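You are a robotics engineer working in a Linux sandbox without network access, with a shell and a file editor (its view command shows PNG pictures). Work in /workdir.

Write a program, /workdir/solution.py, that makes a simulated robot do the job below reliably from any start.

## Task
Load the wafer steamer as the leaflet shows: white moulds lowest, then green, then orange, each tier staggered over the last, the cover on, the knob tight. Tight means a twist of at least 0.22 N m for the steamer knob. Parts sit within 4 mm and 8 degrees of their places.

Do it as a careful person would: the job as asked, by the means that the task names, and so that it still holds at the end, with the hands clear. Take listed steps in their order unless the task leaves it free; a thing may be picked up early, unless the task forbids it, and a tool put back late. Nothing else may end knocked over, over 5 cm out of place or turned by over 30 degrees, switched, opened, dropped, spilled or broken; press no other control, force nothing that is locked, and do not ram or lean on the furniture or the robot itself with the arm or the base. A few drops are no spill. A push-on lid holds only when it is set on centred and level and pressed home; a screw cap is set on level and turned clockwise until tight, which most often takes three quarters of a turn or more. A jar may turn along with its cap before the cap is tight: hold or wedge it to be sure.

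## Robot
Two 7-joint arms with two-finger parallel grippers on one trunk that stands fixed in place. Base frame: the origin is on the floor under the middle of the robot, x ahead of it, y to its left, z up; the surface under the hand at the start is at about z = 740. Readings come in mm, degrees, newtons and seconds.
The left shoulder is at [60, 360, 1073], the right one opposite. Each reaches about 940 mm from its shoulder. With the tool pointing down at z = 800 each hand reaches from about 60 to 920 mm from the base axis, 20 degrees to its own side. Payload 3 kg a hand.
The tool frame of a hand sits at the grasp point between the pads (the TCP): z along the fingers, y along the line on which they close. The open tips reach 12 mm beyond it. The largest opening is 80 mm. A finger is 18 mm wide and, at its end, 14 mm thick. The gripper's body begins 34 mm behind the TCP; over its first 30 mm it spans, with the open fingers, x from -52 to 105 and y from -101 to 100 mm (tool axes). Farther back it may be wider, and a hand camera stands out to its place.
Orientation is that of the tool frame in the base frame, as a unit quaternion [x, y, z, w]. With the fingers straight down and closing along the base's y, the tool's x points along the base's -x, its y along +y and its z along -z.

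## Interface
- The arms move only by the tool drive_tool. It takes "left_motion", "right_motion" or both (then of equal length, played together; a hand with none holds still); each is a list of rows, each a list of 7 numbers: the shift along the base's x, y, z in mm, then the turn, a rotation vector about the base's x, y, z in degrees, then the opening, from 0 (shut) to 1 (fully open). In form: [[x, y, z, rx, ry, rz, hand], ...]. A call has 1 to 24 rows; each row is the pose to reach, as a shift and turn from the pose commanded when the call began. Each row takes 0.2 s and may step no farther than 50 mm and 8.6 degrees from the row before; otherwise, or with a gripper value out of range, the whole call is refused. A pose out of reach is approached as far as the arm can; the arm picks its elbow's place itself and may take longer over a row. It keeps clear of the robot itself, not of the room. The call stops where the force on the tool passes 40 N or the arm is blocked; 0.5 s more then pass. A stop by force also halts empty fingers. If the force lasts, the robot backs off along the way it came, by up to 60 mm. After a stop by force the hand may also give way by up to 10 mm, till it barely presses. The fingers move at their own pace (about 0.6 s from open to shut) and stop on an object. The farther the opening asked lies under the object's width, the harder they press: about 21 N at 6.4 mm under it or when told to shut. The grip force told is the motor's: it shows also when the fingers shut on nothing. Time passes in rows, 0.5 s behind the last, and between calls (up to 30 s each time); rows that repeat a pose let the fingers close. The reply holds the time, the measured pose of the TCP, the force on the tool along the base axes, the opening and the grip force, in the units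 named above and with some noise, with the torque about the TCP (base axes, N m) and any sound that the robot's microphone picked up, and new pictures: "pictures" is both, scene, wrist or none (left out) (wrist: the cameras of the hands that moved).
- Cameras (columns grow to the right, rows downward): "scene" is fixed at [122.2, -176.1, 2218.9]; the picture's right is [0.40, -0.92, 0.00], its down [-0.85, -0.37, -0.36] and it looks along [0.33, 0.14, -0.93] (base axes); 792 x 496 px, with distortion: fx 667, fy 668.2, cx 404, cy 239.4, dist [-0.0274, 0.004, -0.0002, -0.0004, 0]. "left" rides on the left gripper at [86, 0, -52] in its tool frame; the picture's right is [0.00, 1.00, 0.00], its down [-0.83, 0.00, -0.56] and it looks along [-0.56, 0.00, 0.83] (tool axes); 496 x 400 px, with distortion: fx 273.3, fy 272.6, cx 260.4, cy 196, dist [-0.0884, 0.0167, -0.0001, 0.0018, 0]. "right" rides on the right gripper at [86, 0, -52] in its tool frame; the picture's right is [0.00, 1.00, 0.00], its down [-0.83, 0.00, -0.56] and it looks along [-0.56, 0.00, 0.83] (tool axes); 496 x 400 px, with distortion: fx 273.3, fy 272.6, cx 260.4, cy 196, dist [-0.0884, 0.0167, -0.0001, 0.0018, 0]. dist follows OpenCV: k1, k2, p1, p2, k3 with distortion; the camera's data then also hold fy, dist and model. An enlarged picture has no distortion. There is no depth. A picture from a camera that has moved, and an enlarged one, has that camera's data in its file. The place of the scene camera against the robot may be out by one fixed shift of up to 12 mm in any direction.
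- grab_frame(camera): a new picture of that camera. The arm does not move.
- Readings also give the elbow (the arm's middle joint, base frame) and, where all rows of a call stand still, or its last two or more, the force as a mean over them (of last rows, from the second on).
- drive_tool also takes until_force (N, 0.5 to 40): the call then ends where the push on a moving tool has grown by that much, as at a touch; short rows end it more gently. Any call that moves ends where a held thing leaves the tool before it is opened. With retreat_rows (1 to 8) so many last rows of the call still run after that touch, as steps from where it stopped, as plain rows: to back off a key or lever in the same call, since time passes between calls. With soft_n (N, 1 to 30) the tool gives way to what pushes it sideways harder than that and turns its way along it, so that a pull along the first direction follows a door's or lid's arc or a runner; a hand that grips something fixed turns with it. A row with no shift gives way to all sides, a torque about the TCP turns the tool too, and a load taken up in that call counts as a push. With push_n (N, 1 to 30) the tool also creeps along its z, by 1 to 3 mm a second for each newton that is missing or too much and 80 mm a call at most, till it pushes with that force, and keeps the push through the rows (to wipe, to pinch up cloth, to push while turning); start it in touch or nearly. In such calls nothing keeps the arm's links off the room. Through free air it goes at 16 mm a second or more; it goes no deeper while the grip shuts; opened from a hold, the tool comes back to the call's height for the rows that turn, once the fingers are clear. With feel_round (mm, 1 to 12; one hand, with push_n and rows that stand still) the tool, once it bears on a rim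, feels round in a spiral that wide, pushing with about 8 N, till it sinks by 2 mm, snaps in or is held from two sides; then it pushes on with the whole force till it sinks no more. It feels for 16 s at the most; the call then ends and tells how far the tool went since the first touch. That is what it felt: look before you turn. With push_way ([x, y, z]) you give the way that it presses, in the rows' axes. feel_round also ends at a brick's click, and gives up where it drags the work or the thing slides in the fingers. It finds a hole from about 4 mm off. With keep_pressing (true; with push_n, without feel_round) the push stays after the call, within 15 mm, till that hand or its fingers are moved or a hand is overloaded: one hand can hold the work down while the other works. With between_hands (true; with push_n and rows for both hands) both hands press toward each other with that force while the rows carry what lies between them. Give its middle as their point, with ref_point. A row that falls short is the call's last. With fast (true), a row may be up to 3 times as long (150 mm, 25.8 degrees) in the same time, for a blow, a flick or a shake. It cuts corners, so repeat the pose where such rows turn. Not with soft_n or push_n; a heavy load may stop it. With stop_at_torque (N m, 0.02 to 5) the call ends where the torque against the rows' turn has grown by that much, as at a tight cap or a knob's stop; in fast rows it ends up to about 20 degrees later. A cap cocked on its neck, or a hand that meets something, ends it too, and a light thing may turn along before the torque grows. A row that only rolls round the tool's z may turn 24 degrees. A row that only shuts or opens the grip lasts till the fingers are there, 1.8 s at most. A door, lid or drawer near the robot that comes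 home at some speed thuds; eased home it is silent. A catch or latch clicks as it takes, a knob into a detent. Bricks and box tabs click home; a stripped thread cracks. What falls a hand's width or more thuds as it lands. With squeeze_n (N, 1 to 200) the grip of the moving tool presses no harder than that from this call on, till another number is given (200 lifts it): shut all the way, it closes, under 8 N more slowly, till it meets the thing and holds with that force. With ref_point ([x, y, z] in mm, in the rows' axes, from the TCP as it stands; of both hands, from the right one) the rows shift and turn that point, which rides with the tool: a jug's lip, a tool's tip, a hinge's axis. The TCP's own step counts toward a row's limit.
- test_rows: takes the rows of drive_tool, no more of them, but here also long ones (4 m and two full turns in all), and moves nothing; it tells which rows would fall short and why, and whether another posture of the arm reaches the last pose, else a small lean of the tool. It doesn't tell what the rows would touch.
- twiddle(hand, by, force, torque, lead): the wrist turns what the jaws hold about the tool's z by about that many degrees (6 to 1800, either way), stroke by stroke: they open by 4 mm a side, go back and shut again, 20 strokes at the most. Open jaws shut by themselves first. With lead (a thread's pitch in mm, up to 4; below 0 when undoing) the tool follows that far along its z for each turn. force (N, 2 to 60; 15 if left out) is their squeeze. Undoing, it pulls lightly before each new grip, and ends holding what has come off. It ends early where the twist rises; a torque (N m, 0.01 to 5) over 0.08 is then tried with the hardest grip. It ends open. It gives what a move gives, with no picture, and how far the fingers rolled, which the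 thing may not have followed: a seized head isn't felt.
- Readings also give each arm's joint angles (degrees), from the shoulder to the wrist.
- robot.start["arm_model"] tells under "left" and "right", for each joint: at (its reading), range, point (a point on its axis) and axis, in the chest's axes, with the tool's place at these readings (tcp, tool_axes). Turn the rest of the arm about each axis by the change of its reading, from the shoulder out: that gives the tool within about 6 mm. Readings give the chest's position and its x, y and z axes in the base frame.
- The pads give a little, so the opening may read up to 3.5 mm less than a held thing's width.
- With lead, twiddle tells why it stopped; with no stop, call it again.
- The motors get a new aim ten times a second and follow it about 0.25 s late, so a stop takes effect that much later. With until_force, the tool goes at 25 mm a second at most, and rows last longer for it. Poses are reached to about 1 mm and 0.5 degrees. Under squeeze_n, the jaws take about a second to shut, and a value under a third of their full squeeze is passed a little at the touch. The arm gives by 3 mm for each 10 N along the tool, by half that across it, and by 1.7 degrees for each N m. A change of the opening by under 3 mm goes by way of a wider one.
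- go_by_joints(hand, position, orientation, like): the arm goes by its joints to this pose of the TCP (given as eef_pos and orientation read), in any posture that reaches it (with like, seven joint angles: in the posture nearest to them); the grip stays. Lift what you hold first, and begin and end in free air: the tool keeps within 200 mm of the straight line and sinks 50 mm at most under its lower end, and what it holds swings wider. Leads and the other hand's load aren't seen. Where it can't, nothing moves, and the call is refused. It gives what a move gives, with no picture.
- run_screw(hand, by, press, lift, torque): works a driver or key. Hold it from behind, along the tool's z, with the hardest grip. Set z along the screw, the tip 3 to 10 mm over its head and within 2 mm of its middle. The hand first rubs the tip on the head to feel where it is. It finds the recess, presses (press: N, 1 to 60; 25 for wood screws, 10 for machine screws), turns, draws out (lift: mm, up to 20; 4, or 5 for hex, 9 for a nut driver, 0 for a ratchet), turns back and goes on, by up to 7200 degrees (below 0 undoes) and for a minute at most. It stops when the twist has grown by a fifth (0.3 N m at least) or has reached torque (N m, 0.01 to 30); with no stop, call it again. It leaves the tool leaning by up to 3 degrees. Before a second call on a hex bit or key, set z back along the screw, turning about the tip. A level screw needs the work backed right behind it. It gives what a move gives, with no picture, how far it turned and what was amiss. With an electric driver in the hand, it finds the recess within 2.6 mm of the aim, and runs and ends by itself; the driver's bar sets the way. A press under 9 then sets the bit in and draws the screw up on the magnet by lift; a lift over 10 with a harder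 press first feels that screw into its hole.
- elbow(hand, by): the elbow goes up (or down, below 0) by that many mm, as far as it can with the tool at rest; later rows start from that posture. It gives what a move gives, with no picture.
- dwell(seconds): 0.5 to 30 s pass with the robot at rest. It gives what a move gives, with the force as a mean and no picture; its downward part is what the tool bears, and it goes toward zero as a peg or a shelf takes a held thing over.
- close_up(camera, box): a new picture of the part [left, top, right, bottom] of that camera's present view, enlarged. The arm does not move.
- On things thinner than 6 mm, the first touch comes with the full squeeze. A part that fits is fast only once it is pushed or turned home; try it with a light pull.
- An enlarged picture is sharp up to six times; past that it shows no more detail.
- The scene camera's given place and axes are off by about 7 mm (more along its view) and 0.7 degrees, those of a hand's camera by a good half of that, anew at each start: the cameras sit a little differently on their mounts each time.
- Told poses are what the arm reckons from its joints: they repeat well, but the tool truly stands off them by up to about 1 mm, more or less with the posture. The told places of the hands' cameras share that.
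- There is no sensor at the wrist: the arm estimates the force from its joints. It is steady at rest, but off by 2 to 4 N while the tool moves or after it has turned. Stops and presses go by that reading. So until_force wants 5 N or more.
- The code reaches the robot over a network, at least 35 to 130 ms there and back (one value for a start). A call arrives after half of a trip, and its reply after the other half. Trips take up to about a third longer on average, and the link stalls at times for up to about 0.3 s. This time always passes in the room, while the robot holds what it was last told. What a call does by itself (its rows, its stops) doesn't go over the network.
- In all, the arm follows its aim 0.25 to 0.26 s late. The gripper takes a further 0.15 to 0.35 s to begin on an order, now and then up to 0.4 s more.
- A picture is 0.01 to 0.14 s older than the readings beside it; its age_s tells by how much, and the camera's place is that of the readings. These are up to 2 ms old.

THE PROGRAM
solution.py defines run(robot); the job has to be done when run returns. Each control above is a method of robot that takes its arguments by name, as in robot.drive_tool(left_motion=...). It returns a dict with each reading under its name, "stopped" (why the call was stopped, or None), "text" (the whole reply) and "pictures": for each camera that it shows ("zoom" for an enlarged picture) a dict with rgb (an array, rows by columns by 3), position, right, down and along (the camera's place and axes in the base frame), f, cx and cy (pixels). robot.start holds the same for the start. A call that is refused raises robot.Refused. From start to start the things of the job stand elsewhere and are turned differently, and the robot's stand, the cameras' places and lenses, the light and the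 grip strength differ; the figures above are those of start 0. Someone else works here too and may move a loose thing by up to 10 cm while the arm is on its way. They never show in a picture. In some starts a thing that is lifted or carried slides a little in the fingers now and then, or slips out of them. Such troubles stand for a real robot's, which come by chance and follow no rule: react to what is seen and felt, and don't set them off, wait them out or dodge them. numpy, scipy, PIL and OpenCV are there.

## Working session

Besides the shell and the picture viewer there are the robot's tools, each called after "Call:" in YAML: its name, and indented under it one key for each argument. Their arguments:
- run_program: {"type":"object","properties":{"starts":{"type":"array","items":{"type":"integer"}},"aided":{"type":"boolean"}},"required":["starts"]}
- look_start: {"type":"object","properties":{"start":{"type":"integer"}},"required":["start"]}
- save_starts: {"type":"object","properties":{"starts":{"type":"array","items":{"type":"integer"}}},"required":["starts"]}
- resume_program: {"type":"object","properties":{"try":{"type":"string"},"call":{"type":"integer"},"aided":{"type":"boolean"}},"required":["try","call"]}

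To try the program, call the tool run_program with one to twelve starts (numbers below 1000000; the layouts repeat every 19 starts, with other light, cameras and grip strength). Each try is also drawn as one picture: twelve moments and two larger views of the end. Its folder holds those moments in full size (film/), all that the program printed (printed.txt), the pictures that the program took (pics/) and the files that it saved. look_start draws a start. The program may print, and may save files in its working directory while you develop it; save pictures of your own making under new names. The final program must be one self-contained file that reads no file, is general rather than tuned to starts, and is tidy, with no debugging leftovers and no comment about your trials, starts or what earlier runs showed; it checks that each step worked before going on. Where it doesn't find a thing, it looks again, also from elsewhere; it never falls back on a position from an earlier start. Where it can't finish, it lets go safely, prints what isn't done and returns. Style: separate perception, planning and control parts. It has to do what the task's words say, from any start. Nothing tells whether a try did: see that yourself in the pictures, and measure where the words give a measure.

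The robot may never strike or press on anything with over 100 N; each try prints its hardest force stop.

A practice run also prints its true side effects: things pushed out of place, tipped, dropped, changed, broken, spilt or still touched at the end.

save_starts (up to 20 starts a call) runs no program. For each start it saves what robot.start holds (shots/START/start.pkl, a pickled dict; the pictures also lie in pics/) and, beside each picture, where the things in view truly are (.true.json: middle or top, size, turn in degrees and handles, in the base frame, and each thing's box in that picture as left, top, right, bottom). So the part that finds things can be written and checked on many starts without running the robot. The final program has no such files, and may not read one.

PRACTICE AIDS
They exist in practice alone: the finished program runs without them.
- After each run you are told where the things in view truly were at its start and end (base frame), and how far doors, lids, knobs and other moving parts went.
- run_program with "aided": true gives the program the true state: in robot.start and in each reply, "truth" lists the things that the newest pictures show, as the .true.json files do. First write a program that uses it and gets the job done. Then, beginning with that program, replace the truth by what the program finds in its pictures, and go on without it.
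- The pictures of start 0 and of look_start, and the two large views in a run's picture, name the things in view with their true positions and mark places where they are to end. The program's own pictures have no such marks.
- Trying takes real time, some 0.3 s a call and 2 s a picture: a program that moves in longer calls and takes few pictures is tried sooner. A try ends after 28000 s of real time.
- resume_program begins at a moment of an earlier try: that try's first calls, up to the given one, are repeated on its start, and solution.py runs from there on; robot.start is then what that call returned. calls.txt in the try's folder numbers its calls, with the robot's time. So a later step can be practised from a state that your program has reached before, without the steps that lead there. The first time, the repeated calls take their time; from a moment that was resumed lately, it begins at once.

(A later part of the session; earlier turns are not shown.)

```bash
cd /workdir && cat src/1_perception.py
```

```text
# =====================================================================================
# Perception
# =====================================================================================

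SIGHT_RANGE = 620.0
EDGE_SWELL = 0.4        # pixels
TABLE_WARMTH = -0.6     # log red/blue of the table in neutral light
TINTS = {"white": (0.04, -0.08), "green": (-0.35, -0.65), "orange": (0.45, -0.75)}


class Colours:
    """The pixels of a picture, and what is worked out from them."""

    def __init__(self, pixels):
        self.pixels = pixels
        smooth = self.smoothed()
        warmth = np.log((smooth[..., 0] + 8) / (smooth[..., 2] + 8))
        table = warmth < np.percentile(warmth, 5) + 0.25        # the bluest thing in the picture
        self.cast = np.float32(np.clip(np.median(warmth[table]) - TABLE_WARMTH, -0.3, 0.19))
        self.warmth = warmth - self.cast
        self.dazzled = np.median(smooth[table, 1]) > 175        # too bright to tell the colours apart
        self.faintest_edge = np.clip(2.5 * np.median(np.hypot(*self.gradients())[..., :3]), 0.7, 1.5)

    @property
    def rgb(self):
        return np.asarray(self.pixels, np.float32)

    def smoothed(self):
        return cv2.GaussianBlur(self.rgb, (0, 0), 0.9)

    @functools.lru_cache(maxsize=2)     # they are large
    def gradients(self):
        """Slopes of red, green, blue and blueness, along the rows and down the columns."""
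        smooth = self.smoothed()
        red, blue = smooth[..., 0] / np.exp(self.cast), smooth[..., 2]
        channels = np.dstack([smooth, 0.8 * blue - np.minimum(red, 1.2 * blue)])
        return [cv2.Sobel(channels, cv2.CV_32F, *order, scale=1 / 8) for order in ((1, 0), (0, 1))]

    def table_mask(self):
        """Pixels that show the blue table."""
        limit = np.where(self.rgb[..., 2] > 245, max(-0.33, -0.2 - self.cast), -0.33)      # glare leaves it paler
        return (self.warmth < limit).astype(np.float32)

    def edge_strength(self, pixels, normals, on_table):
        """Change along the normals: toward blue for an edge against the table, else of any colour."""
        change = sum(sample(g, pixels) * normals[..., k:k + 1] for k, g in enumerate(self.gradients()))
        if on_table:
            return np.maximum(change[..., 3], 0)
        return np.sqrt((change[..., :3] ** 2).mean(axis=-1))


class View:
    """A hand camera's picture, its geometry, and which of its pixels are unobstructed."""

    def __init__(self, picture, mounting_error):
        self.picture = picture
        self.colours = Colours(picture["rgb"])
        self.clear = np.zeros(picture["rgb"].shape[:2], np.float32)
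        self.clear[3:-3, 3:-3] = 1
        self.correct(mounting_error)

    def correct(self, mounting_error):
        """Apply a shift and a turn, in the camera's own axes, to its told pose."""
        axes = np.stack([self.picture[name] for name in ("right", "down", "along")], axis=1)
        self.position = self.picture["position"] + axes @ mounting_error[:3]
        self.axes = axes @ Rotation.from_rotvec(mounting_error[3:], degrees=True).as_matrix()

    def project(self, points):
        picture = self.picture
        local = (points - self.position) @ self.axes
        depth = np.maximum(local[..., 2], 1.0)
        x, y = local[..., 0] / depth, local[..., 1] / depth
        if picture.get("dist") is not None:
            k1, k2, p1, p2, k3 = picture["dist"]
            r = np.minimum(x * x + y * y, 2.5)
            gain = 1 + r * (k1 + r * (k2 + r * k3))
            u, v = np.clip(x, -2, 2), np.clip(y, -2, 2)
            x, y = (x * gain + 2 * p1 * u * v + p2 * (r + 2 * u * u),
                    y * gain + 2 * p2 * u * v + p1 * (r + 2 * v * v))
        return np.stack([picture["cx"] + picture["f"] * x,
                         picture["cy"] + picture.get("fy", picture["f"]) * y], axis=-1)

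    def pixels_per_mm(self, point):
        return self.picture["f"] / max((point - self.position) @ self.axes[:, 2], 30.0)

    def sees(self, points):
        return sample(self.clear, self.project(points)) > 0.99

    def behind(self, solids):
        """This view without the pixels that these convex solids cover."""
        view = copy.copy(self)
        view.clear = self.clear.copy()
        for solid in solids:
            hull = cv2.convexHull(np.clip(self.project(solid), -3e4, 3e4).astype(np.int32))
            cv2.fillConvexPoly(view.clear, hull, 0)
            cv2.polylines(view.clear, [hull], True, 0, 5)
        return view


def sample(image, pixels):
    """Bilinear samples of an image at any array of pixels; zero outside it."""
    flat = np.clip(pixels, -10, 1e4).reshape(-1, 2).astype(np.float32)
    padded = np.resize(flat, (len(flat) // 512 + 1, 512, 2))
    values = cv2.remap(image, padded, None, cv2.INTER_LINEAR)
    return values.reshape(-1, *image.shape[2:])[:len(flat)].reshape(pixels.shape[:-1] + image.shape[2:])


def hand_solids(position, rotation, opening, margin):
    """What a hand's camera sees of its own hand, as convex solids."""
    boxes = np.concatenate([finger_boxes(opening), HAND_BOXES[:1]]) + [-margin, margin]
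    return [position + np.array(list(itertools.product(*box))) @ rotation.T for box in boxes]


def span(limit, step):
    return np.arange(-limit, limit + step / 2, step)


def grid(*ranges):
    return np.array(list(itertools.product(*(np.atleast_1d(r) for r in ranges))), float)


def best_supported(matches, expected=None):
    """The match that lies best on edges; one near the expected match wins if it is nearly as good."""
    def merit(match):
        surprise = 0.0 if expected is None else (np.linalg.norm(match.position - expected.position)
                                                 + 30 * np.linalg.norm((match.rotation - expected.rotation) @ UP))
        return match.support * min(match.visible / 0.3, 1) - np.interp(surprise, (0, 6, 25, 50), (0, 0.12, 0.16, 1))

    return max(matches, key=merit)


@dataclass(frozen=True, eq=False)
class Match:
    """An outline laid over a view.

    It is moved by steps of six numbers: a shift along and a turn about `axes`, the turn
    through `pivot`, which is a point of the part's frame.
    """
    view: View
    outline: np.ndarray
    position: np.ndarray
    rotation: np.ndarray
    on_table: bool = True
    axes: np.ndarray = field(default_factory=lambda: np.eye(3))
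    pivot: np.ndarray = field(default_factory=lambda: np.zeros(3))
    support: float = 0.0    # the share of the visible outline that lies on an edge
    visible: float = 0.0

    @property
    def yaw(self):
        return bearing(self.rotation[:, 0])

    @property
    def lean(self):
        return float(np.degrees(np.arccos(min(self.rotation[2, 2], 1.0))))

    @property
    def coverage(self):
        return self.support * self.visible

    @property
    def convincing(self):
        return self.support > 0.5 and self.visible > 0.2

    def poses(self, steps):
        rotations = Rotation.from_rotvec(steps[:, 3:] @ self.axes.T, degrees=True).as_matrix() @ self.rotation
        return self.position + steps[:, :3] @ self.axes.T + (self.rotation - rotations) @ self.pivot, rotations

    def moved(self, step):
        positions, rotations = self.poses(np.array([step], float))
        return replace(self, position=positions[0], rotation=rotations[0])

    def trace(self, steps):
        """Pixels and picture normals of the outline after each step."""
        positions, rotations = self.poses(steps)
        turned = rotations.transpose(0, 2, 1)
        points = positions[:, None] + self.outline[:, :3] @ turned
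        pixels = self.view.project(points)
        along = self.view.project(points + 0.1 * np.cross(UP, self.outline[:, 3:]) @ turned) - pixels
        normals = along[..., ::-1] * [-1, 1]
        return pixels, normals / (np.linalg.norm(normals, axis=-1, keepdims=True) + 1e-9)

    def scores(self, steps):
        """How well the outline lies on edges after each step."""
        scores = []
        for chunk in np.array_split(steps, len(steps) // 1000 + 1):
            pixels, normals = self.trace(chunk)
            across = self.view.colours.edge_strength(pixels, normals, self.on_table)
            along = self.view.colours.edge_strength(pixels, normals[..., ::-1] * [-1, 1], False)
            seen = sample(self.view.clear, pixels)
            scores.append((seen * across / (across + 2 * along + 5)).sum(axis=1) / (seen.sum(axis=1) + 5))
        return np.concatenate(scores)

    def shortlist(self, count, *ranges):
        """This match at the highest few peaks of the score, among all steps in these six ranges."""
        steps = grid(*ranges)
        scores = self.scores(steps).reshape([np.size(r) for r in ranges])
        peaks = np.flatnonzero(scores == ndimage.maximum_filter(scores, 3))
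        return [self.moved(steps[k]) for k in peaks[np.argsort(-scores.ravel()[peaks])[:count]]]

    def search(self, *ranges):
        return self.shortlist(1, *ranges)[0]

    def nearest_edges(self, pixels, normals, reach):
        """For each outline point: the offset to an edge along its normal, and whether there is one."""
        offsets = np.linspace(-reach, reach, 2 * int(np.ceil(reach * 2)) + 1)
        probes = pixels[:, None] + offsets[:, None] * normals[:, None]
        strength = self.view.colours.edge_strength(probes, normals[:, None], self.on_table)
        before, middle, after = strength[:, :-2], strength[:, 1:-1], strength[:, 2:]
        peaks = middle * ((middle >= before) & (middle > after)) * np.exp(-(offsets[1:-1] / reach) ** 2)
        best = np.arange(len(pixels)), peaks.argmax(axis=1)
        fraction = (after[best] - before[best]) / (4 * middle[best] - 2 * (before[best] + after[best]) + 1e-6)
        found = offsets[1:-1][best[1]] + np.clip(fraction, -1, 1) * (offsets[1] - offsets[0])
        return found, peaks[best] > self.view.colours.faintest_edge

    def misfit(self, swell, window):
        """For each outline point: whether it is seen and has an edge, the offset to it, and what moves it."""
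        pixels, normals = self.trace(np.vstack([np.zeros(6), 0.05 * np.eye(6)]))
        seen = sample(self.view.clear, pixels[0]) > 0.99
        offsets, found = self.nearest_edges(pixels[0] + swell * normals[0], normals[0], window)
        return seen, seen & found, offsets, ((pixels[1:] - pixels[0]) * normals[0]).sum(axis=-1).T / 0.05

    def refine(self, freedom, reach=4.0, other_views=()):
        """Pull the outline onto edges within `reach` mm; `freedom` scales each of the six numbers.

        A seventh unknown takes up the swelling of outlines by blur and glare.
        """
        freedom = np.asarray(freedom, float)
        scale = self.view.pixels_per_mm(self.position + self.rotation @ self.outline[:, :3].mean(axis=0))
        tolerance = max(0.8, 0.25 * scale)
        match, total = self, np.zeros(7)
        for window in np.geomspace(max(reach * scale, 4 * tolerance), 3 * tolerance, 5):
            misfits = [replace(match, view=view).misfit(EDGE_SWELL * total[6], window)
                       for view in (self.view, *other_views)]
            seen, found, offsets, slopes = map(np.concatenate, zip(*misfits))
            slopes = np.column_stack([slopes * freedom, np.full(len(slopes), EDGE_SWELL)])
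            step = np.zeros(7)
            for spread in np.geomspace(2 * window, window / 3.5, 6):
                weights = found / (1 + ((offsets - slopes @ step) / spread) ** 2) ** 2
                step = np.linalg.solve(slopes.T * weights @ slopes + np.eye(7),
                                       slopes.T * weights @ offsets - total)
            total += step
            match = match.moved(step[:6] * freedom)
        fits = found & (np.abs(offsets - slopes @ step) < tolerance)
        return replace(match, support=fits.sum() / max(seen.sum(), 1), visible=seen.mean())


class TableGrid:
    """A level raster over the room in front of the robot."""
    STEP = 2.0
    xs = np.arange(200.0, 1200.0, STEP)
    ys = np.arange(-900.0, 900.0, STEP)
    cells = np.stack(np.meshgrid(xs, ys, [0.0], indexing="ij"), axis=-1)[:, :, 0].astype(np.float32)


def find_discs(view, radius, z, threshold):
    """Centres of level circles of this size that are less blue than their surroundings."""
    pixels = view.project(TableGrid.cells + z * UP)
    seen = cv2.erode((sample(view.clear, pixels) > 0.99).astype(np.uint8), np.ones((3, 3)))
    warmth = cv2.GaussianBlur(np.minimum(sample(view.colours.warmth, pixels), 0.25), (0, 0), 0.7)
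    slopes = np.gradient(warmth)
    weight = seen / (np.hypot(*slopes) + 0.03)
    half = int(radius / TableGrid.STEP) + 3
    offsets = np.mgrid[-half:half + 1, -half:half + 1]
    distance = np.hypot(*offsets) + 1e-6
    ring = np.exp(-((distance - radius / TableGrid.STEP) / 0.8) ** 2)
    score = -sum(cv2.filter2D(slope * weight, -1, ring * offset / distance / ring.sum())
                 for slope, offset in zip(slopes, offsets))
    peaks = (score > threshold) & (score == cv2.dilate(score, np.ones((half, half))))
    return list(TableGrid.cells[peaks][np.argsort(-score[peaks])] + z * UP)


def candidate_poses(view, kind, table_z):
    radius, height = kind.disc
    centres = [at_height(c, table_z) for c in find_discs(view, radius, table_z + height, 0.36)[:16]]
    if kind is not LEAF:
        return [(centre, 0.0) for centre in centres]
    poses = []
    for a, b in itertools.permutations(centres, 2):
        if abs(level_distance(a, b) - SEAT_DISTANCE * np.sqrt(3)) < 6:
            middle = (a + b) / 2 + SEAT_DISTANCE / 2 * heading(bearing(b - a) + 90)
            poses.append((middle, bearing(a - middle)))
    return poses


def confirm(view, table, kind, position, yaw):
    """The fitted outline, if the view shows a part of this kind about there, on the table."""
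    match = Match(view, kind.outline, position, about_z(yaw))
    if kind is KNOB:
        match = match.search((-1, 0, 1), (-1, 0, 1), 0, 0, 0, np.arange(0, 60, 5))
    match = match.refine([5, 5, 0, 0, 0, 5 if kind in (LEAF, KNOB) else 0])
    if match.visible < 0.6 or (kind is LEAF and match.coverage < 0.63):     # two lobes also fit its mirror image
        return None
    scaled = match.refine([5, 5, 5, 0, 0, 1], 2.0)
    if abs(scaled.position[2] - position[2]) > 0.045 * (view.position[2] - position[2]):
        return None
    points = match.position + kind.outline[:, :3] @ match.rotation.T
    away = 6 * kind.outline[:, 3:] @ match.rotation.T
    seen = view.sees(points)
    outside, inside = (sample(table, view.project(points + sign * away))[seen].mean() for sign in (1, -1))
    if scaled.support > (0.4 if kind in (FOOT, COVER) else 0.65) and outside > 0.25 and inside < 0.25:
        return replace(match, support=scaled.support)
    return None


def detect_parts(view, table_z):
    """The parts that this view shows standing on the table."""
    table, parts = view.colours.table_mask(), []
    for kind in (COVER, FOOT, LEAF, MOULD, KNOB):
        matches = [confirm(view, table, kind, position, yaw)
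                   for position, yaw in candidate_poses(view, kind, table_z)
                   if np.linalg.norm(position - view.position) < SIGHT_RANGE]
        for match in sorted(filter(None, matches), key=lambda m: -m.support):
            if all(level_distance(match.position, other.position) > kind.disc[0] + other.kind.disc[0] - 4
                   for other in parts):
                tints = [mould_tint(view, match.position)] if kind is MOULD else []
                parts.append(Part(kind, match.position, match.yaw, tints))
    return parts


def mould_tint(view, position):
    """Log red/green and blue/green of a mould's filling, and a weight that is low under glare."""
    points = position + np.vstack([circle(r, MOULD.height - 1, 16)[:, :3] for r in (5, 10, 15)])
    seen = view.sees(points)
    if not seen.any():
        return 0.0, 0.0, 1e-6
    red, green, blue = np.median(sample(view.colours.rgb, view.project(points[seen])), axis=0) + 4
    return np.log(red / green), np.log(blue / green), 0.02 ** (green > 235) * 0.001 ** view.colours.dazzled


def colour_name(tints):
    tints = np.array(tints)
    mean = np.average(tints[:, :2], axis=0, weights=tints[:, 2])
    return min(TINTS, key=lambda name: np.linalg.norm((mean - TINTS[name]) * (1.5, 1.0)))


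def landmarks(view, parts):
    """(height over the table, rough place, pixel) of the points that a view shows precisely."""
    marks = []
    for part in parts:
        if part.kind in (FOOT, COVER):
            continue
        turn = 1 if part.kind is LEAF else 0
        match = Match(view, part.kind.outline, part.position, part.rotation).refine([9, 9, 9] + [turn] * 3, 2.0)
        if match.visible > 0.85 and match.support > 0.8:
            height = part.kind.disc[1]
            for offset in SEAT_DISTANCE * heading(np.array(LOBES)) if turn else np.zeros((1, 3)):
                pixel = view.project(match.position + match.rotation @ (offset + height * UP))
                marks.append((height, part.position + part.rotation @ offset, pixel))
    return marks


def calibrate(views, table_z):
    """The camera's mounting error and the table's height that make all views of one hand agree; or None.

    Until the mounting is roughly known, the parts may seem to stand above or below the table.
    """
    rough = adjust_mounting(views, table_z, (0.0, -7.0, 7.0))
    return rough and adjust_mounting(views, rough[1], (0.0,))


def adjust_mounting(views, table_z, rises):
    places, heights, sightings = [], [], []
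    for view in views:
        indices, pixels = [], []
        marks = max((landmarks(view, detect_parts(view, table_z + rise)) for rise in rises), key=len)
        for height, place, pixel in marks:
            known = [k for k, p in enumerate(places) if heights[k] == height and level_distance(p, place) < 27]
            if not known:
                places.append(place[:2])
                heights.append(height)
            indices.append(known[0] if known else len(places) - 1)
            pixels.append(pixel)
        if indices:
            sightings.append((view, indices, np.array(pixels)))
    if len(sightings) < 5:
        return None
    start = np.concatenate([np.zeros(6), [table_z], np.ravel(places)])

    def errors(values):
        points = np.column_stack([values[7:].reshape(-1, 2), values[6] + np.array(heights)])
        rows = [0.3 * (values - start)[:7] / [3, 3, 3, 0.4, 0.4, 0.4, 3]]
        for view, indices, pixels in sightings:
            view.correct(values[:6])
            rows.append((view.project(points[indices]) - pixels).ravel())
        return np.concatenate(rows)

    rough = least_squares(errors, start, loss="soft_l1", f_scale=0.5, x_scale="jac", max_nfev=40).x
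    best = least_squares(errors, rough, loss="cauchy", f_scale=0.4, x_scale="jac", max_nfev=40).x
    for view in views:
        view.correct(best[:6])
    return best[:6], best[6]


def fit_level(view, outline, position, yaw, reach, turn):
    """An outline against the table, up to `reach` mm and `turn` degrees from where it was."""
    match = Match(view, outline[::2], position, about_z(yaw))
    starts = match.shortlist(10, span(reach, 2), span(reach, 2), 0, 0, 0, span(turn, 3)) if reach > 10 else [match]
    starts = [start.search(span(8, 0.8), span(8, 0.8), 0, 0, 0, span(min(turn, 8), 1)) for start in starts]
    return max((replace(start, outline=outline).refine([3, 3, 0, 0, 0, min(turn, 3)], 1.5) for start in starts),
               key=lambda fit: fit.coverage)


def fit_rod(view, outline, position, turn):
    """Edges round the rod, in an enlarged view from straight above."""
    match = Match(view, outline, position, np.eye(3), on_table=False)
    starts = match.shortlist(6, span(2.4, 0.15), span(2.4, 0.15), 0, 0, 0, span(turn, 3))
    return best_supported(start.refine([1, 1, 2, 0, 0, min(turn, 5)], 0.3) for start in starts)


CLOSE_OUTLINES = {
    LEAF: LEAF.outline,
    MOULD: np.vstack([MOULD.outline, circle(25.15, MOULD.height, hole=True)]),
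    COVER: np.vstack([COVER.outline, circle(12.8, 21.6, 32)]),
    KNOB: KNOB.outline,
}


def fit_standing(view, kind, position, rotation):
    """A part of known height and lean, in a close view; not all of it need stand out against the table."""
    turn = 1 if kind.symmetry else 0
    plain = Match(view, kind.outline, position, rotation).refine([5, 5, 0, 0, 0, 5 * turn])
    if plain.support > 0.8:
        return plain
    match = Match(view, CLOSE_OUTLINES[kind], position, rotation, on_table=False)
    starts = match.shortlist(8, span(4.2, 0.3), span(4.2, 0.3), 0, 0, 0, span(4 * turn, 1))
    return best_supported([plain] + [start.refine([2, 2, 0.3, 0.3, 0.3, 3 * turn], 0.6) for start in starts])


def plain_patch(view, centre, rotation):
    """Walk outward from a point in its plane; returns the offsets at which the first edges are met."""
    step = max(0.25, 0.7 / view.pixels_per_mm(centre))
    offsets = heading(np.arange(0.0, 360.0, 2.5))[:, None] * np.arange(4.0, 34.0, step)[:, None] @ rotation.T
    shades = np.log(sample(view.colours.rgb, view.project(centre + offsets)) + 30)
    change = np.abs(ndimage.gaussian_filter(shades, (1, 1.5, 0), (0, 1, 0), mode=("wrap", "nearest", "nearest")))
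    hidden = ~view.sees(centre + offsets)
    ends = (change.mean(axis=-1) > max(0.015, 4 * np.median(change))) | hidden
    ends[:, -1] = True
    first = np.arange(len(ends)), ends.argmax(axis=1)
    return offsets[first][~hidden[first]]


def filling_shift(view, position):
    """How far a mould's filling lies from where it would at this place, and the share of its edge that agrees."""
    edge = plain_patch(view, position + FILLING_TOP * UP, np.eye(3))
    circles = grid(span(8, 0.4), span(8, 0.4), FILLING_RADIUS + span(0.8, 0.4))
    misses = level_distance(edge, circles[:, None]) - circles[:, 2:]
    shares = np.exp(-misses ** 2).sum(axis=1) / max(len(edge), 1)
    return np.hypot(*circles[shares.argmax(), :2]), shares.max()


def shows_mould_at(view, position):
    shift, share = filling_shift(view, position)
    return shift < 3.5 and share > 0.6


def weigh_filling(kind, match):
    """A mould's match, with the edge of its filling counted in: the rim's own edges are easily mixed up."""
    if kind is not MOULD:
        return match
    edge = plain_patch(match.view, match.position + FILLING_TOP * match.rotation[:, 2], match.rotation)
    share = np.exp(-(np.linalg.norm(edge, axis=1) - FILLING_RADIUS) ** 2).sum() / max(len(edge), 1)
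    return replace(match, support=match.support + 0.4 * (share - 0.35))


def fit_close(view, kind, position, rotation):
    """The whole pose of a part close to the camera; it may have slid or swung from where it is expected."""
    sight = position + kind.grip_height * UP - view.position
    sight /= np.linalg.norm(sight)
    across = heading(bearing(view.axes[:, 0]))
    outline = CLOSE_OUTLINES[kind]
    if kind is MOULD:       # its lower edge shows on the camera's side
        outline = np.vstack([outline, circle(24.7, 0.9, 24, arc=bearing(sight @ rotation) + np.array([110, 250]))])
    match = Match(view, outline, position, rotation, on_table=False,
                  axes=np.column_stack([np.cross(across, sight), across, sight]), pivot=kind.grip_height * UP)
    turn = 1 if kind.symmetry else 0

    def settle(start, reach, twist=0.0):
        start = replace(start, axes=about_z(bearing(across) - 90)).moved([0, 0, 0, 0, 0, twist])
        return weigh_filling(kind, start.refine([5, 2, 5, 1, 8, 8 * turn], reach))

    def best_near(start):
        starts = replace(start, axes=match.axes).shortlist(12, span(3, 0.3), span(1.6, 0.4), span(3, 1),
                                                           0, span(4, 2), 0)
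        return best_supported([settle(s, 0.6) for s in starts]
                              + [settle(start, 2.5, twist) for twist in span(15 * turn, 3)], match)

    best = best_near(match)
    if best.support < 0.75:
        rough = best_supported(settle(match.moved(step), 5.0, twist) for twist in span(15 * turn, 15)
                               for step in grid(span(9, 3), 0, span(8, 8), 0, span(21, 7), 0))
        best = best_supported([best, rough, best_near(rough)], match)
    return best


def fit_knob(view, position):
    """The place and turn of the knob on the rod."""
    match = Match(view, KNOB.outline[::2], position, np.eye(3), False, about_z(bearing(view.axes[:, 0])))
    starts = match.shortlist(12, span(7, 0.7), span(7, 1), span(6, 0.3), 0, 0, span(30, 5))
    return best_supported(replace(start, outline=KNOB.outline).refine([2, 2, 5, 1, 1, 5], 0.8) for start in starts)


def find_rims(views, kind, supports, table_z):
    """Poses of the circles of this kind's size that all views show, lying on some of these points."""
    radius, height = kind.disc
    count, random = 600_000, np.random.default_rng(0)

    def scatter(limit):
        return limit * np.sqrt(random.random((count, 1))) * heading(360 * random.random(count))

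    def score(steps):
        return np.min([rim.scores(steps.reshape(-1, 6)) for rim in rims], axis=0).reshape(steps.shape[:-1])

    def leaders(steps, cell):
        steps = steps[np.argsort(-score(steps))]
        return steps[np.sort(np.unique(steps[:, :3] // cell, axis=0, return_index=True)[1])]

    rims = [Match(view, circle(radius, 0, 20), np.zeros(3), np.eye(3), on_table=False) for view in views]
    leans = scatter(42.0)
    centres = random.choice(supports, count)
    centres += Rotation.from_rotvec(leans, degrees=True).apply(scatter(kind.radius) + height * UP)
    lowest = centres[:, 2] - height - radius * np.sin(np.radians(np.linalg.norm(leans, axis=1)))
    steps = leaders(np.hstack([centres, leans])[lowest > table_z - 6], 6.0)[:800]
    for spread in (1.0, 0.7, 0.5, 0.3):
        trials = steps[:, None] + spread * random.normal(0, [1.2, 1.2, 4, 7, 7, 0], (len(steps), 50, 6))
        trials[:, 0] = steps
        steps = trials[np.arange(len(steps)), score(trials).argmax(axis=1)]
    return zip(*rims[0].poses(leaders(steps, 10.0)[:60]))


def has_plain_top(match):
    """Whether this is a mould's rim rather than the ring of an empty seat, which has holes."""
    edge = plain_patch(match.view, match.position + FILLING_TOP * match.rotation[:, 2], match.rotation)
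    return (np.linalg.norm(edge, axis=1) < 15).sum() < 0.2 * len(edge)


def perched_part(kind, match):
    lean = Rotation.from_matrix(match.rotation @ about_z(-match.yaw)).as_rotvec(degrees=True)
    tints = [mould_tint(match.view, match.position + MOULD.height * (match.rotation[:, 2] - UP))]
    return Part(kind, match.position, match.yaw, tints if kind is MOULD else [], tuple(lean))


def find_perched(views, kind, supports, table_z):
    """What may be parts of this kind that lie on some of these points; the clearest first."""
    turn = 1 if kind.symmetry else 0
    middle = np.array([SEAT_DISTANCE if kind is LEAF else 0.0, 0.0, kind.disc[1]])
    matches = []
    for centre, rotation in find_rims(views, kind, supports, table_z) if len(supports) else ():
        match = Match(views[0], kind.outline, centre - rotation @ middle, rotation, False, rotation, middle)
        match = match.search(0, 0, 0, span(6 * turn, 3), span(6 * turn, 3), span(180 * turn, 2))
        matches.append(match.refine([3, 3, 5, 8, 8, 5 * turn], 2.0, views[1:]))
    return [perched_part(kind, m) for m in sorted(matches, key=lambda m: -m.support)
            if m.convincing and (kind is not MOULD or has_plain_top(m))]


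def fit_perched(views, part):
    """The whole pose of a fallen part, from enlarged views of it."""
    kind, turn = part.kind, 1 if part.kind.symmetry else 0
    best = Match(views[0], CLOSE_OUTLINES[kind], part.position, part.rotation, False, pivot=kind.disc[1] * UP)
    random = np.random.default_rng(0)
    for spread in (1.0, 0.7, 0.4):
        starts = [best.moved(step) for step in spread * random.normal(0, [1, 1, 4, 8, 8, 4 * turn], (40, 6))]
        best = best_supported([best] + [s.refine([3, 3, 5, 8, 8, 5 * turn], 2 * spread, views[1:]) for s in starts])
    return best
```

```bash
cd /workdir && cat src/2_planning.py
```

```text
# =====================================================================================
# Planning
# =====================================================================================

class Steamer:
    """What is on the foot so far, and where the next parts belong."""

    def __init__(self, centre):
        self.centre = centre
        self.in_doubt = False   # it was last seen away from its known place, or not at all
        self.hex_yaw = 0.0
        self.leaf_yaws = []
        self.filled = set()     # (tier, seat)
        self.covered = False
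        self.knob_on = False

    def origin(self, table_z, height=0.0):
        return at_height(self.centre, table_z + height)

    def tier_origin(self, table_z, tier):
        return self.origin(table_z, COLLAR_TOP + tier * TIER_HEIGHT)

    def leaf_yaw(self, tier):
        return self.hex_yaw + 60.0 * tier

    @property
    def top_tier(self):
        return len(self.leaf_yaws) - 1

    @property
    def skew(self):
        """How far the top leaf is turned from the middle of its play on the rod."""
        return wrap(self.leaf_yaws[-1] - self.hex_yaw, 60.0) if self.leaf_yaws else 0.0

    def seat(self, table_z, tier, seat):
        offset = SEAT_DISTANCE * heading(self.leaf_yaws[tier] + LOBES[seat])
        return self.tier_origin(table_z, tier) + offset + PLATE_TOP * UP

    def built_up(self, tiers, centre):
        """The steamer as it will be at this place with so many tiers; one more stands for the cover."""
        steamer = Steamer(centre)
        steamer.leaf_yaws = [self.leaf_yaw(tier) for tier in range(min(tiers, len(TIER_COLOURS)))]
        steamer.filled = set(itertools.product(range(len(steamer.leaf_yaws)), range(len(LOBES))))
        steamer.covered = tiers > len(TIER_COLOURS)
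        return steamer

    def parts(self, table_z):
        parts = [Part(FOOT, self.origin(table_z))]
        parts += [Part(LEAF, self.tier_origin(table_z, t), yaw) for t, yaw in enumerate(self.leaf_yaws)]
        parts += [Part(MOULD, self.seat(table_z, *place)) for place in self.filled]
        if self.covered:
            parts.append(Part(COVER, self.origin(table_z, COVER_SEAT)))
        if self.knob_on:
            parts.append(Part(KNOB, self.origin(table_z, KNOB_START)))
        return parts

    def solids(self, table_z):
        return [solid for part in self.parts(table_z) for solid in part.solids]

    def leaf_outline(self, tier):
        return np.vstack([lobe_outline(angle, (tier, seat) in self.filled) for seat, angle in enumerate(LOBES)])

    def top_outline(self):
        """What shows from above of the topmost wide part, that part's height, and its turn unless it is round."""
        if self.covered:
            return circle(*COVER.disc, 72), COVER_SEAT, None
        if not self.leaf_yaws:
            return FOOT.outline, 0.0, None
        return self.leaf_outline(self.top_tier), COLLAR_TOP + self.top_tier * TIER_HEIGHT, self.leaf_yaws[-1]

    def solids_above(self, table_z, z):
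        """The steamer cut off below this height."""
        return [np.maximum(s, [-np.inf, -np.inf, z]) for s in self.solids(table_z) if s[:, 2].max() > z + 5]


class World:
    """The map of the table: loose parts, the steamer, and the tall things behind them."""

    def __init__(self):
        self.table_z = NOMINAL_TABLE_Z
        self.parts = []
        self.steamer = None
        self.table = np.zeros(TableGrid.cells.shape[:2], bool)
        self.backdrop = np.empty((0, 3))
        self.sides = (-np.inf, np.inf)
        self.failed_poses = []      # where the present step has gone wrong; its next try keeps off them

    def loose(self, kind, colour=None):
        return [p for p in self.parts if p.kind is kind and colour in (None, p.colour)]

    def neighbours(self, site):
        return [p for p in self.parts if p.kind is not FOOT and level_distance(p.position, site) < 200]

    def forget(self, part):
        self.parts = [other for other in self.parts if other is not part]

    def note_parts(self, view, table_z):
        """Bring the map up to date with what a view shows."""
        if self.steamer and self.steamer.leaf_yaws:
            view = view.behind(self.steamer.solids(table_z))
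        table, unseen = view.colours.table_mask(), list(self.parts)
        for part in detect_parts(view, table_z):
            same = [p for p in unseen if p.kind is part.kind
                    and level_distance(p.position, part.position) < 1.7 * part.kind.disc[0]]
            if same:
                unseen.remove(same[0])
                same[0].position, same[0].yaw = part.position, part.yaw
                same[0].tints += part.tints
            else:
                self.parts.append(part)
        for part in unseen:
            outline = part.kind.outline
            inside = part.position + (outline[:, :3] - 8 * outline[:, 3:]) @ part.rotation.T
            if (sample(table, view.project(inside)) * view.sees(inside)).mean() > 0.6:
                self.forget(part)
        self.forget_lookalikes()

    def forget_lookalikes(self):
        """Seen alone, a leaf's lobe looks like a white mould, and its hub like the knob."""
        for leaf in self.loose(LEAF):
            for parts, spots, reach in ((self.loose(MOULD, "white"), leaf.lobes, 25),
                                        (self.loose(KNOB), leaf.position, 40)):
                for part in parts:
                    if level_distance(part.position, spots).min() < reach:
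                        self.forget(part)

    def note_table(self, views):
        """Find the table's extent; a big bite out of it is something tall, such as the leaflet."""
        cells = TableGrid.cells + self.table_z * UP
        for view in views:
            self.table |= sample(view.colours.table_mask() * view.clear, view.project(cells)) > 0.9
        labels, _ = ndimage.label(ndimage.binary_opening(self.table, iterations=3))
        self.table = ndimage.binary_fill_holes(labels == 1 + np.argmax(np.bincount(labels.ravel(), minlength=2)[1:]))
        if not self.table.any():
            return
        self.sides = tuple(np.percentile(cells[self.table][:, 1], (1, 99)))
        hull = cv2.convexHull(cv2.findNonZero(self.table.astype(np.uint8)))
        hidden = (cv2.fillConvexPoly(np.zeros(self.table.shape, np.uint8), hull, 1) > 0) & ~self.table
        labels, _ = ndimage.label(ndimage.binary_opening(hidden, np.ones((9, 9))))
        tall = np.isin(labels, labels[ndimage.distance_transform_edt(labels) * TableGrid.STEP > 70])
        columns = np.flatnonzero(tall.any(axis=0))
        if len(columns):
            fronts = TableGrid.xs[tall[:, columns].argmax(axis=0)]
            ys = np.arange(TableGrid.ys[columns[0]] - 20, TableGrid.ys[columns[-1]] + 30, 20.0)
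            self.backdrop = np.array([
                (np.interp(y, TableGrid.ys[columns], fronts) + back, y, self.table_z + z)
                for y in ys for z in np.arange(0, 281, 20) for back in np.arange(z / 2.1, 200, 40)])

    def obstacles(self, without=None, steamer_from=None):
        """Points on everything that stands on the table."""
        solids = [s for part in self.parts if part is not without and part.kind is not FOOT for s in part.solids]
        if self.steamer:
            solids += self.steamer.solids_above(self.table_z, steamer_from or self.table_z - 5)
        return np.vstack(solids + [self.backdrop])

    def supports(self, spot):
        """Points near this spot on which a falling part may have come to rest."""
        points = np.vstack([s for part in self.parts for s in part.solids] + self.steamer.solids(self.table_z))
        return points[(level_distance(points, spot) < 170) & (points[:, 2] > self.table_z + 2)]

    def explains(self, sighting, slack):
        """Whether what looks like a fallen part lies within `slack` of a known one, or is the ring of a seat."""
        known = self.parts + self.steamer.parts(self.table_z)
        rings = [lobe + SEAT_RING_TOP * UP for leaf in known if leaf.kind is LEAF for lobe in leaf.lobes]
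        return (any(part.kind is sighting.kind and np.linalg.norm(part.top - sighting.top) < slack for part in known)
                or any(np.linalg.norm(ring - sighting.top) < 7 for ring in rings))

    def with_steamer(self, steamer):
        world = copy.copy(self)
        world.steamer = steamer
        return world

    def free_spots(self, part):
        """Places on the table with room for this part, and the room to spare."""
        room = ndimage.distance_transform_edt(self.table)[::10, ::10].ravel() * TableGrid.STEP - 20
        spots = (TableGrid.cells[::10, ::10] + self.table_z * UP).reshape(-1, 3)
        for other in self.parts:
            if other is not part:
                room = np.minimum(room, level_distance(spots, other.position) - other.kind.radius)
        beside_steamer = level_distance(spots, self.steamer.centre) - COVER.radius - max(part.kind.radius, 68)
        room = np.minimum(room - part.kind.radius, beside_steamer)
        return spots[room > 12], room[room > 12]


class Kinematics:
    """An arm's model, used to keep to postures well inside its reach and its joints' ranges."""

    def __init__(self, model, chest_position, chest_axes):
        chest = np.array(chest_axes, float)
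        self.home = np.array(model["at"], float)
        self.points = np.array(model["point"]) @ chest + chest_position
        self.axes = np.array(model["axis"]) @ chest
        self.tcp = np.array(model["tcp"]) @ chest + chest_position
        self.rotation = (np.array(model["tool_axes"]) @ chest).T
        self.low, self.high = (np.array(model["range"], float) + [12, -12]).T
        self.low[3:6] = 38, -115, 14      # elbow not straight, wrist not flipped
        self.high[4] = 115

    @property
    def shoulder(self):
        return self.points[0]

    @property
    def easy_spot(self):
        return self.shoulder * [1, 0.72, 1] + [470, 0, 0]

    def forward(self, angles):
        rotation, shift = Rotation.identity(len(angles)), np.zeros((len(angles), 3))
        points, axes = [], []
        for joint in range(7):
            points.append(rotation.apply(self.points[joint]) + shift)
            axes.append(rotation.apply(self.axes[joint]))
            turn = Rotation.from_rotvec(axes[-1] * (angles - self.home)[:, joint:joint + 1], degrees=True)
            rotation, shift = turn * rotation, turn.apply(shift - points[-1]) + points[-1]
        return (np.stack(points, axis=1), np.stack(axes, axis=1),
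                rotation.apply(self.tcp) + shift, rotation.as_matrix() @ self.rotation)

    def solve(self, poses):
        """For each pose: the degrees to spare at the tightest joint, and the joints' places."""
        positions, yaws, tilts = (np.array([getattr(p, name) for p in poses], float)
                                  for name in ("position", "yaw", "tilt"))
        angles = np.tile(self.home, (len(poses), 1))
        for progress in np.linspace(0.1, 2.5, 25):
            points, axes, tcp, rotation = self.forward(angles)
            share = np.interp(progress, (0, 1, 2.1), (0, 0.7, 1))       # a far pose is only reached once tilted
            wanted = tool_rotation(yaws * min(progress, 1.0), tilts * np.clip(progress - 1, 0, 1))
            error = np.hstack([(self.tcp + (positions - self.tcp) * share - tcp) / 300,
                               np.cross(rotation, wanted, axis=1).sum(axis=2) / 2])
            jacobian = np.concatenate([np.cross(axes, tcp[:, None] - points) / 300, axes], axis=2)
            pull = np.linalg.solve(jacobian.transpose(0, 2, 1) @ jacobian + 1e-3 * np.eye(6), error[..., None])
            angles += np.clip(np.degrees(jacobian @ pull)[..., 0], -25, 25)
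        spare = np.minimum(angles - self.low, self.high - angles).min(axis=1)
        return np.where(np.linalg.norm(error, axis=1) < 0.003, spare, -90.0), points

    def reaches(self, pose):
        return self.solve([pose])[0][0] > 0


def clearance(pose, opening, obstacles):
    """Least distance from the hand at this pose to the obstacle points."""
    near = obstacles[level_distance(obstacles, pose.position) < 260]
    boxes = np.concatenate([HAND_BOXES, finger_boxes(opening)])
    local = ((near - pose.position) @ pose.rotation)[:, None]
    outside = np.maximum(np.maximum(boxes[..., 0] - local, local - boxes[..., 1]), 0)
    return np.sqrt((outside ** 2).sum(axis=-1).min(initial=1e4))


def rate_poses(kinematics, world, poses, opening, obstacles):
    """How good each pose is for working at; minus infinity if it is out of reach or touches something."""
    spare, joints = kinematics.solve(poses)
    scores = np.full(len(poses), -np.inf)
    for k in np.flatnonzero(spare > 0):
        wrist = np.array([joints[k, 5], poses[k].position - 210 * poses[k].rotation[:, 2]])
        if wrist[:, 1].min() < world.sides[0] - 20 or wrist[:, 1].max() > world.sides[1] + 20:
            continue
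        room = clearance(poses[k], opening, obstacles)
        if room > 3 and np.linalg.norm(obstacles[:, None] - wrist, axis=-1).min(initial=1e3) > 90:
            failures = sum(level_distance(p.position, poses[k].position) < 70 and abs(p.yaw - poses[k].yaw) < 35
                           for p in world.failed_poses)
            scores[k] = min(room, 14) / 5 + min(spare[k], 25) / 15 - 1.5 * failures
    return scores


GRIP_TILTS = {
    FOOT: (44.0,),      # the rod passes between the palm and the camera
    LEAF: (44.0,),
    MOULD: (0.0, 10.0, -10.0, 20.0, -20.0),
    COVER: (0.0, 15.0, -15.0, 30.0),
    KNOB: (0.0,),
}
TABLE_TILTS = (0.0, 15.0, -15.0, -24.0, 30.0, 44.0)


def tool_yaws(kinematics):
    return np.sign(kinematics.shoulder[1]) * np.arange(-210.0, 131.0, 10.0)


def pick_yaws(kinematics, part, goal_yaw=None):
    """The tool's yaws, shifted by a little so that some fit the part's flats, or its turn at the goal."""
    return tool_yaws(kinematics) + (wrap(part.yaw - (goal_yaw or 0.0), 10.0) if part.kind.symmetry else 0.0)


def grip_pose(kind, position, yaw, tilt):
    """The pads on the part, with the fingertips' lowest corner equally high at any tilt."""
    dip = 9 * (np.cos(np.radians(tilt)) + abs(np.sin(np.radians(tilt))) - 1)
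    return pose_with(PAD_CENTRE, position + (kind.grip_height + dip) * UP, yaw, tilt)


def grip_options(kinematics, world, kind, position, yaws, tilts, obstacles):
    """(score, pose) of the workable ways to hold a part that stands at this place."""
    poses = [grip_pose(kind, position, yaw, tilt) for tilt in tilts for yaw in yaws]
    scores = rate_poses(kinematics, world, poses, kind.opening, obstacles) if poses else []
    return [(score - abs(pose.tilt) / 50, pose) for score, pose in zip(scores, poses) if np.isfinite(score)]


def pick_options(kinematics, world, part, tilts, obstacles, goal_yaw=None):
    """(score, pose) of the workable ways to take a part; a six-sided one is best taken by its flats."""
    options = grip_options(kinematics, world, part.kind, part.position, pick_yaws(kinematics, part, goal_yaw),
                           tilts, obstacles)
    return [(score - 5 * (part.kind.symmetry == 60 and abs(wrap(pose.yaw - part.yaw, 60.0)) > 1), pose)
            for score, pose in options]


def best_pose(options):
    return max(options, key=lambda option: option[0], default=(0, None))[1]


def plan_grip_on_rod(kinematics, world, kind, position):
    """A grip on a part that sits on the rod; or None."""
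    return best_pose(grip_options(kinematics, world, kind, position, tool_yaws(kinematics), GRIP_TILTS[kind],
                                  world.obstacles(steamer_from=np.inf)))


@dataclass(frozen=True)
class Transfer:
    part: Part
    goal: np.ndarray
    score: float
    pick: ToolPose
    place: ToolPose


def plan_transfer(kinematics, world, part, goal, goal_yaw=None):
    """The best way for one arm to take a part and set it at the goal, or None."""
    kind, yaws = part.kind, tool_yaws(kinematics)
    if goal[2] < world.table_z + 8:
        tilts, steamer_from = TABLE_TILTS, None
    else:
        tilts, steamer_from = GRIP_TILTS[kind], goal[2] if kind is MOULD else np.inf
    places = grip_options(kinematics, world, kind, goal, yaws, tilts, world.obstacles(part, steamer_from))
    picks = pick_options(kinematics, world, part, {pose.tilt for _, pose in places}, world.obstacles(part), goal_yaw)
    transfers = [Transfer(part, goal, a + b - abs(place.yaw - pick.yaw) / 300, pick, place)
                 for a, pick in picks for b, place in places if pick.tilt == place.tilt
                 and (goal_yaw is None or abs(wrap(place.yaw - pick.yaw + part.yaw - goal_yaw, kind.symmetry)) < 1)]
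    return max(transfers, key=lambda t: t.score, default=None)


def spare_spots(world, part, near):
    """A few roomy places for a part, near a point and well apart from each other."""
    spots, room = world.free_spots(part)
    chosen = []
    for spot in spots[np.argsort(level_distance(spots, near) - 3 * np.minimum(room, 50))]:
        if len(chosen) < 8 and all(level_distance(spot, other) > 50 for other in chosen):
            chosen.append(spot)
    return chosen


def plan_relay(giver, taker, world, part, goal):
    """How `giver` brings the part to a spot from which `taker` can bring it to the goal, or None."""
    for spot in spare_spots(world, part, (giver.easy_spot + taker.easy_spot) / 2):
        if plan_transfer(taker, world, replace(part, position=spot), goal):
            if transfer := plan_transfer(giver, world, part, spot):
                return transfer
    return None


def plan_rescue(kinematics, world, part):
    """A grip on a part that has fallen onto something, with the closing line across its lean; or None."""
    obstacles, options = world.obstacles(part), []
    for yaw, rise in itertools.product(pick_yaws(kinematics, part), (0.0, 6.0)):
        pitch, roll, _ = np.degrees(np.arcsin(np.clip(part.rotation[:, 2] @ about_z(yaw), -1, 1)))
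        if abs(roll) < 11:
            grips = grip_options(kinematics, world, part.kind, part.upright_position + rise * UP, [yaw],
                                 pitch + np.array(TABLE_TILTS), obstacles)
            options += [(score - abs(roll) / 4 - rise / 3, pose) for score, pose in grips]
    return best_pose(options)


def plan_put_aside(kinematics, world, load, pose):
    """A free spot for a held part and the tool's yaw there; or None."""
    for spot in spare_spots(world, load.part, (pose.position + kinematics.easy_spot) / 2):
        options = grip_options(kinematics, world, load.kind, spot, tool_yaws(kinematics), [load.tilt],
                               world.obstacles())
        if options:
            return spot, best_pose((score - abs(p.yaw - pose.yaw) / 150, p) for score, p in options).yaw
    return None


def can_take(arms, world, part):
    return any(pick_options(kinematics, world, part, TABLE_TILTS, world.obstacles(part)) for kinematics in arms)


def plan_site(arms, world):
    """The place nearest to the foot's own at which every seat is within reach and no part is shut in."""
    foot = world.steamer.centre
    arms = sorted(arms, key=lambda kinematics: level_distance(kinematics.shoulder, foot))
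    shut_in = [part for part in world.neighbours(foot) if not can_take(arms, world, part)]

    def frees(site, part):
        return (level_distance(site, part.position) > FOOT.radius + part.kind.radius + 10
                and can_take(arms, world.with_steamer(Steamer(site)), part))

    def can_fill(site, tier, seat):
        steamer = world.steamer.built_up(tier + 1, site)
        steamer.filled.remove((tier, seat))
        goal = steamer.seat(world.table_z, tier, seat)
        obstacles = np.vstack(steamer.solids_above(world.table_z, goal[2]) + [world.backdrop])
        return any(len(grip_options(kinematics, world, MOULD, goal, tool_yaws(kinematics), GRIP_TILTS[MOULD],
                                    obstacles)) > 2 for kinematics in arms)

    for shift, aside in itertools.product((0, 30, 47, 80, 120, 170), (0, 50, -50, 90, -90) if shut_in else (0,)):
        site = foot + shift * heading(bearing(arms[0].shoulder - foot) + aside)
        if (all(frees(site, part) for part in shut_in)
                and all(can_fill(site, *place) for place in itertools.product(range(2), range(len(LOBES))))):
            return site
    return foot


def parts_in_the_way(arms, world, site):
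    """Loose parts that a steamer at this site would hem in before their turn."""
    hemmed = []
    for part in world.neighbours(site):
        tiers = {LEAF: 2, COVER: 3, KNOB: 4}.get(part.kind) or TIER_COLOURS.index(part.colour) + 1
        obstacles = np.vstack(world.steamer.built_up(tiers, site).solids(world.table_z) + [world.backdrop])
        ways = sum(score > 0 for kinematics in arms
                   for score, _ in pick_options(kinematics, world, part, GRIP_TILTS[part.kind], obstacles))
        if ways < 2 or level_distance(part.position, site) < LEAF.radius + part.kind.radius + 6:
            hemmed.append(part)
    return hemmed


def plan_view(kinematics, world, target, distance, tilts, near_yaw):
    """A pose whose camera looks at the target, from straight above if the tilt allows; or None."""
    poses = []
    for tilt, yaw in itertools.product(tilts, tool_yaws(kinematics)):
        sight = -UP if tilt >= 20 else tool_rotation(yaw, tilt) @ CAMERA_AXIS
        poses.append(pose_with(CAMERA_MOUNT, target - distance * sight, yaw, tilt))
    scores = rate_poses(kinematics, world, poses, FULL_OPENING, world.obstacles())
    scores -= [abs(p.yaw - near_yaw) / 60 + tilts.index(p.tilt) for p in poses]
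    return poses[np.argmax(scores)] if np.isfinite(scores.max()) else None


def plan_glance(kinematics, world, target, turn):
    """A pose whose camera looks across the table toward a target that may be out of reach; or None."""
    way = bearing(target - kinematics.easy_spot)
    poses = [ToolPose(target - distance * heading(way) + 220 * UP, way + turn) for distance in range(120, 520, 40)]
    scores = rate_poses(kinematics, world, poses, FULL_OPENING, world.obstacles())
    return next((pose for pose, score in zip(poses, scores)
                 if np.isfinite(score) and pose.position[1] * np.sign(kinematics.shoulder[1]) > -230), None)


def between(a, b, share):
    return ToolPose(a.position + (b.position - a.position) * share,
                    a.yaw + (b.yaw - a.yaw) * share, a.tilt + (b.tilt - a.tilt) * share)


def plan_track(kinematics, start, goal):
    """Closely spaced poses from start to goal, bowed toward easy reach where the straight line is not."""
    count = int(max(level_distance(start.position, goal.position) / 18,
                    np.hypot(goal.yaw - start.yaw, goal.tilt - start.tilt) / 9)) + 2
    shares = np.linspace(0, 1, count)
    line = [between(start, goal, share) for share in shares]
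    tracks = [[between(pose, ToolPose(at_height(kinematics.easy_spot, pose.position[2]), pose.yaw),
                       bow * np.sin(np.pi * share)) for pose, share in zip(line, shares)]
              for bow in (0.0, 0.15, 0.3, 0.5)]
    spare = kinematics.solve(sum(tracks, []))[0].reshape(len(tracks), count).min(axis=1)
    return tracks[np.argmax(np.minimum(spare, -3) - np.arange(len(tracks)))]


def plan_route(kinematics, start, goal, obstacles, load):
    """Corners of a route that keeps low and rises only where something is in the way."""
    lowest = min(start.position[2], goal.position[2])

    def is_clear(pose):
        if clearance(pose, FULL_OPENING, obstacles) < 18:
            return False
        if load is None:
            return True
        underside = pose.position + pose.rotation @ load.offset
        beneath = obstacles[level_distance(obstacles, underside) < load.kind.radius + 20]
        return not (beneath[:, 2] > underside[2] - 14).any()

    poses = []
    for pose in plan_track(kinematics, start, goal):
        pose = pose.raised(lowest - pose.position[2])
        while not is_clear(pose):
            pose = pose.raised(12.0)
        poses.append(pose)
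    heights = np.array([pose.position[2] for pose in poses])
    needed = ndimage.maximum_filter1d(heights, 3)
    needed[[0, -1]] = np.maximum(needed[[0, -1]], [start.position[2], goal.position[2]])
    index = np.arange(len(poses))
    ramped = (needed - 20.0 * np.abs(np.subtract.outer(index, index))).max(axis=1)
    return [pose.raised(rise) for pose, rise in zip(poses, ramped - heights)] + [goal]


def pace(corners, step, turn=7.5):
    """Poses along the corners, one for each row, starting and ending gently."""
    values = np.array([[*c.position, c.yaw, c.tilt] for c in corners])
    change = np.diff(values, axis=0)
    rows = np.maximum(np.linalg.norm(change[:, :3], axis=1) / step, np.linalg.norm(change[:, 3:], axis=1) / turn)
    marks = np.concatenate([[0], np.cumsum(rows + 1e-6)])
    if marks[-1] < 0.4:
        return [corners[-1]]
    speeds = np.array([0.3, 0.7] + [1.0] * max(0, int(np.ceil(marks[-1])) - 2) + [0.7, 0.3])
    stations = np.cumsum(speeds) / speeds.sum() * marks[-1]
    paced = np.column_stack([np.interp(stations, marks, column) for column in values.T])
    return [ToolPose(row[:3], row[3], row[4]) for row in paced]


@dataclass(frozen=True, eq=False)
class Load:
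    """A held part and its pose in the tool frame."""
    part: Part
    offset: np.ndarray
    rotation: np.ndarray

    @property
    def kind(self):
        return self.part.kind

    @property
    def tilt(self):
        """The tool's tilt that holds the part level."""
        return float(np.degrees(np.arctan2(self.rotation[0, 2], -self.rotation[2, 2])))

    def pose_for(self, position, tool_yaw, part_yaw=None):
        """The tool pose that stands the part level at this place, turned to `part_yaw` if given."""
        if part_yaw is not None:
            tool_yaw += wrap(part_yaw - bearing(tool_rotation(tool_yaw, self.tilt) @ self.rotation[:, 0]),
                             self.kind.symmetry)
        return pose_with(self.offset, position, tool_yaw, self.tilt)
```

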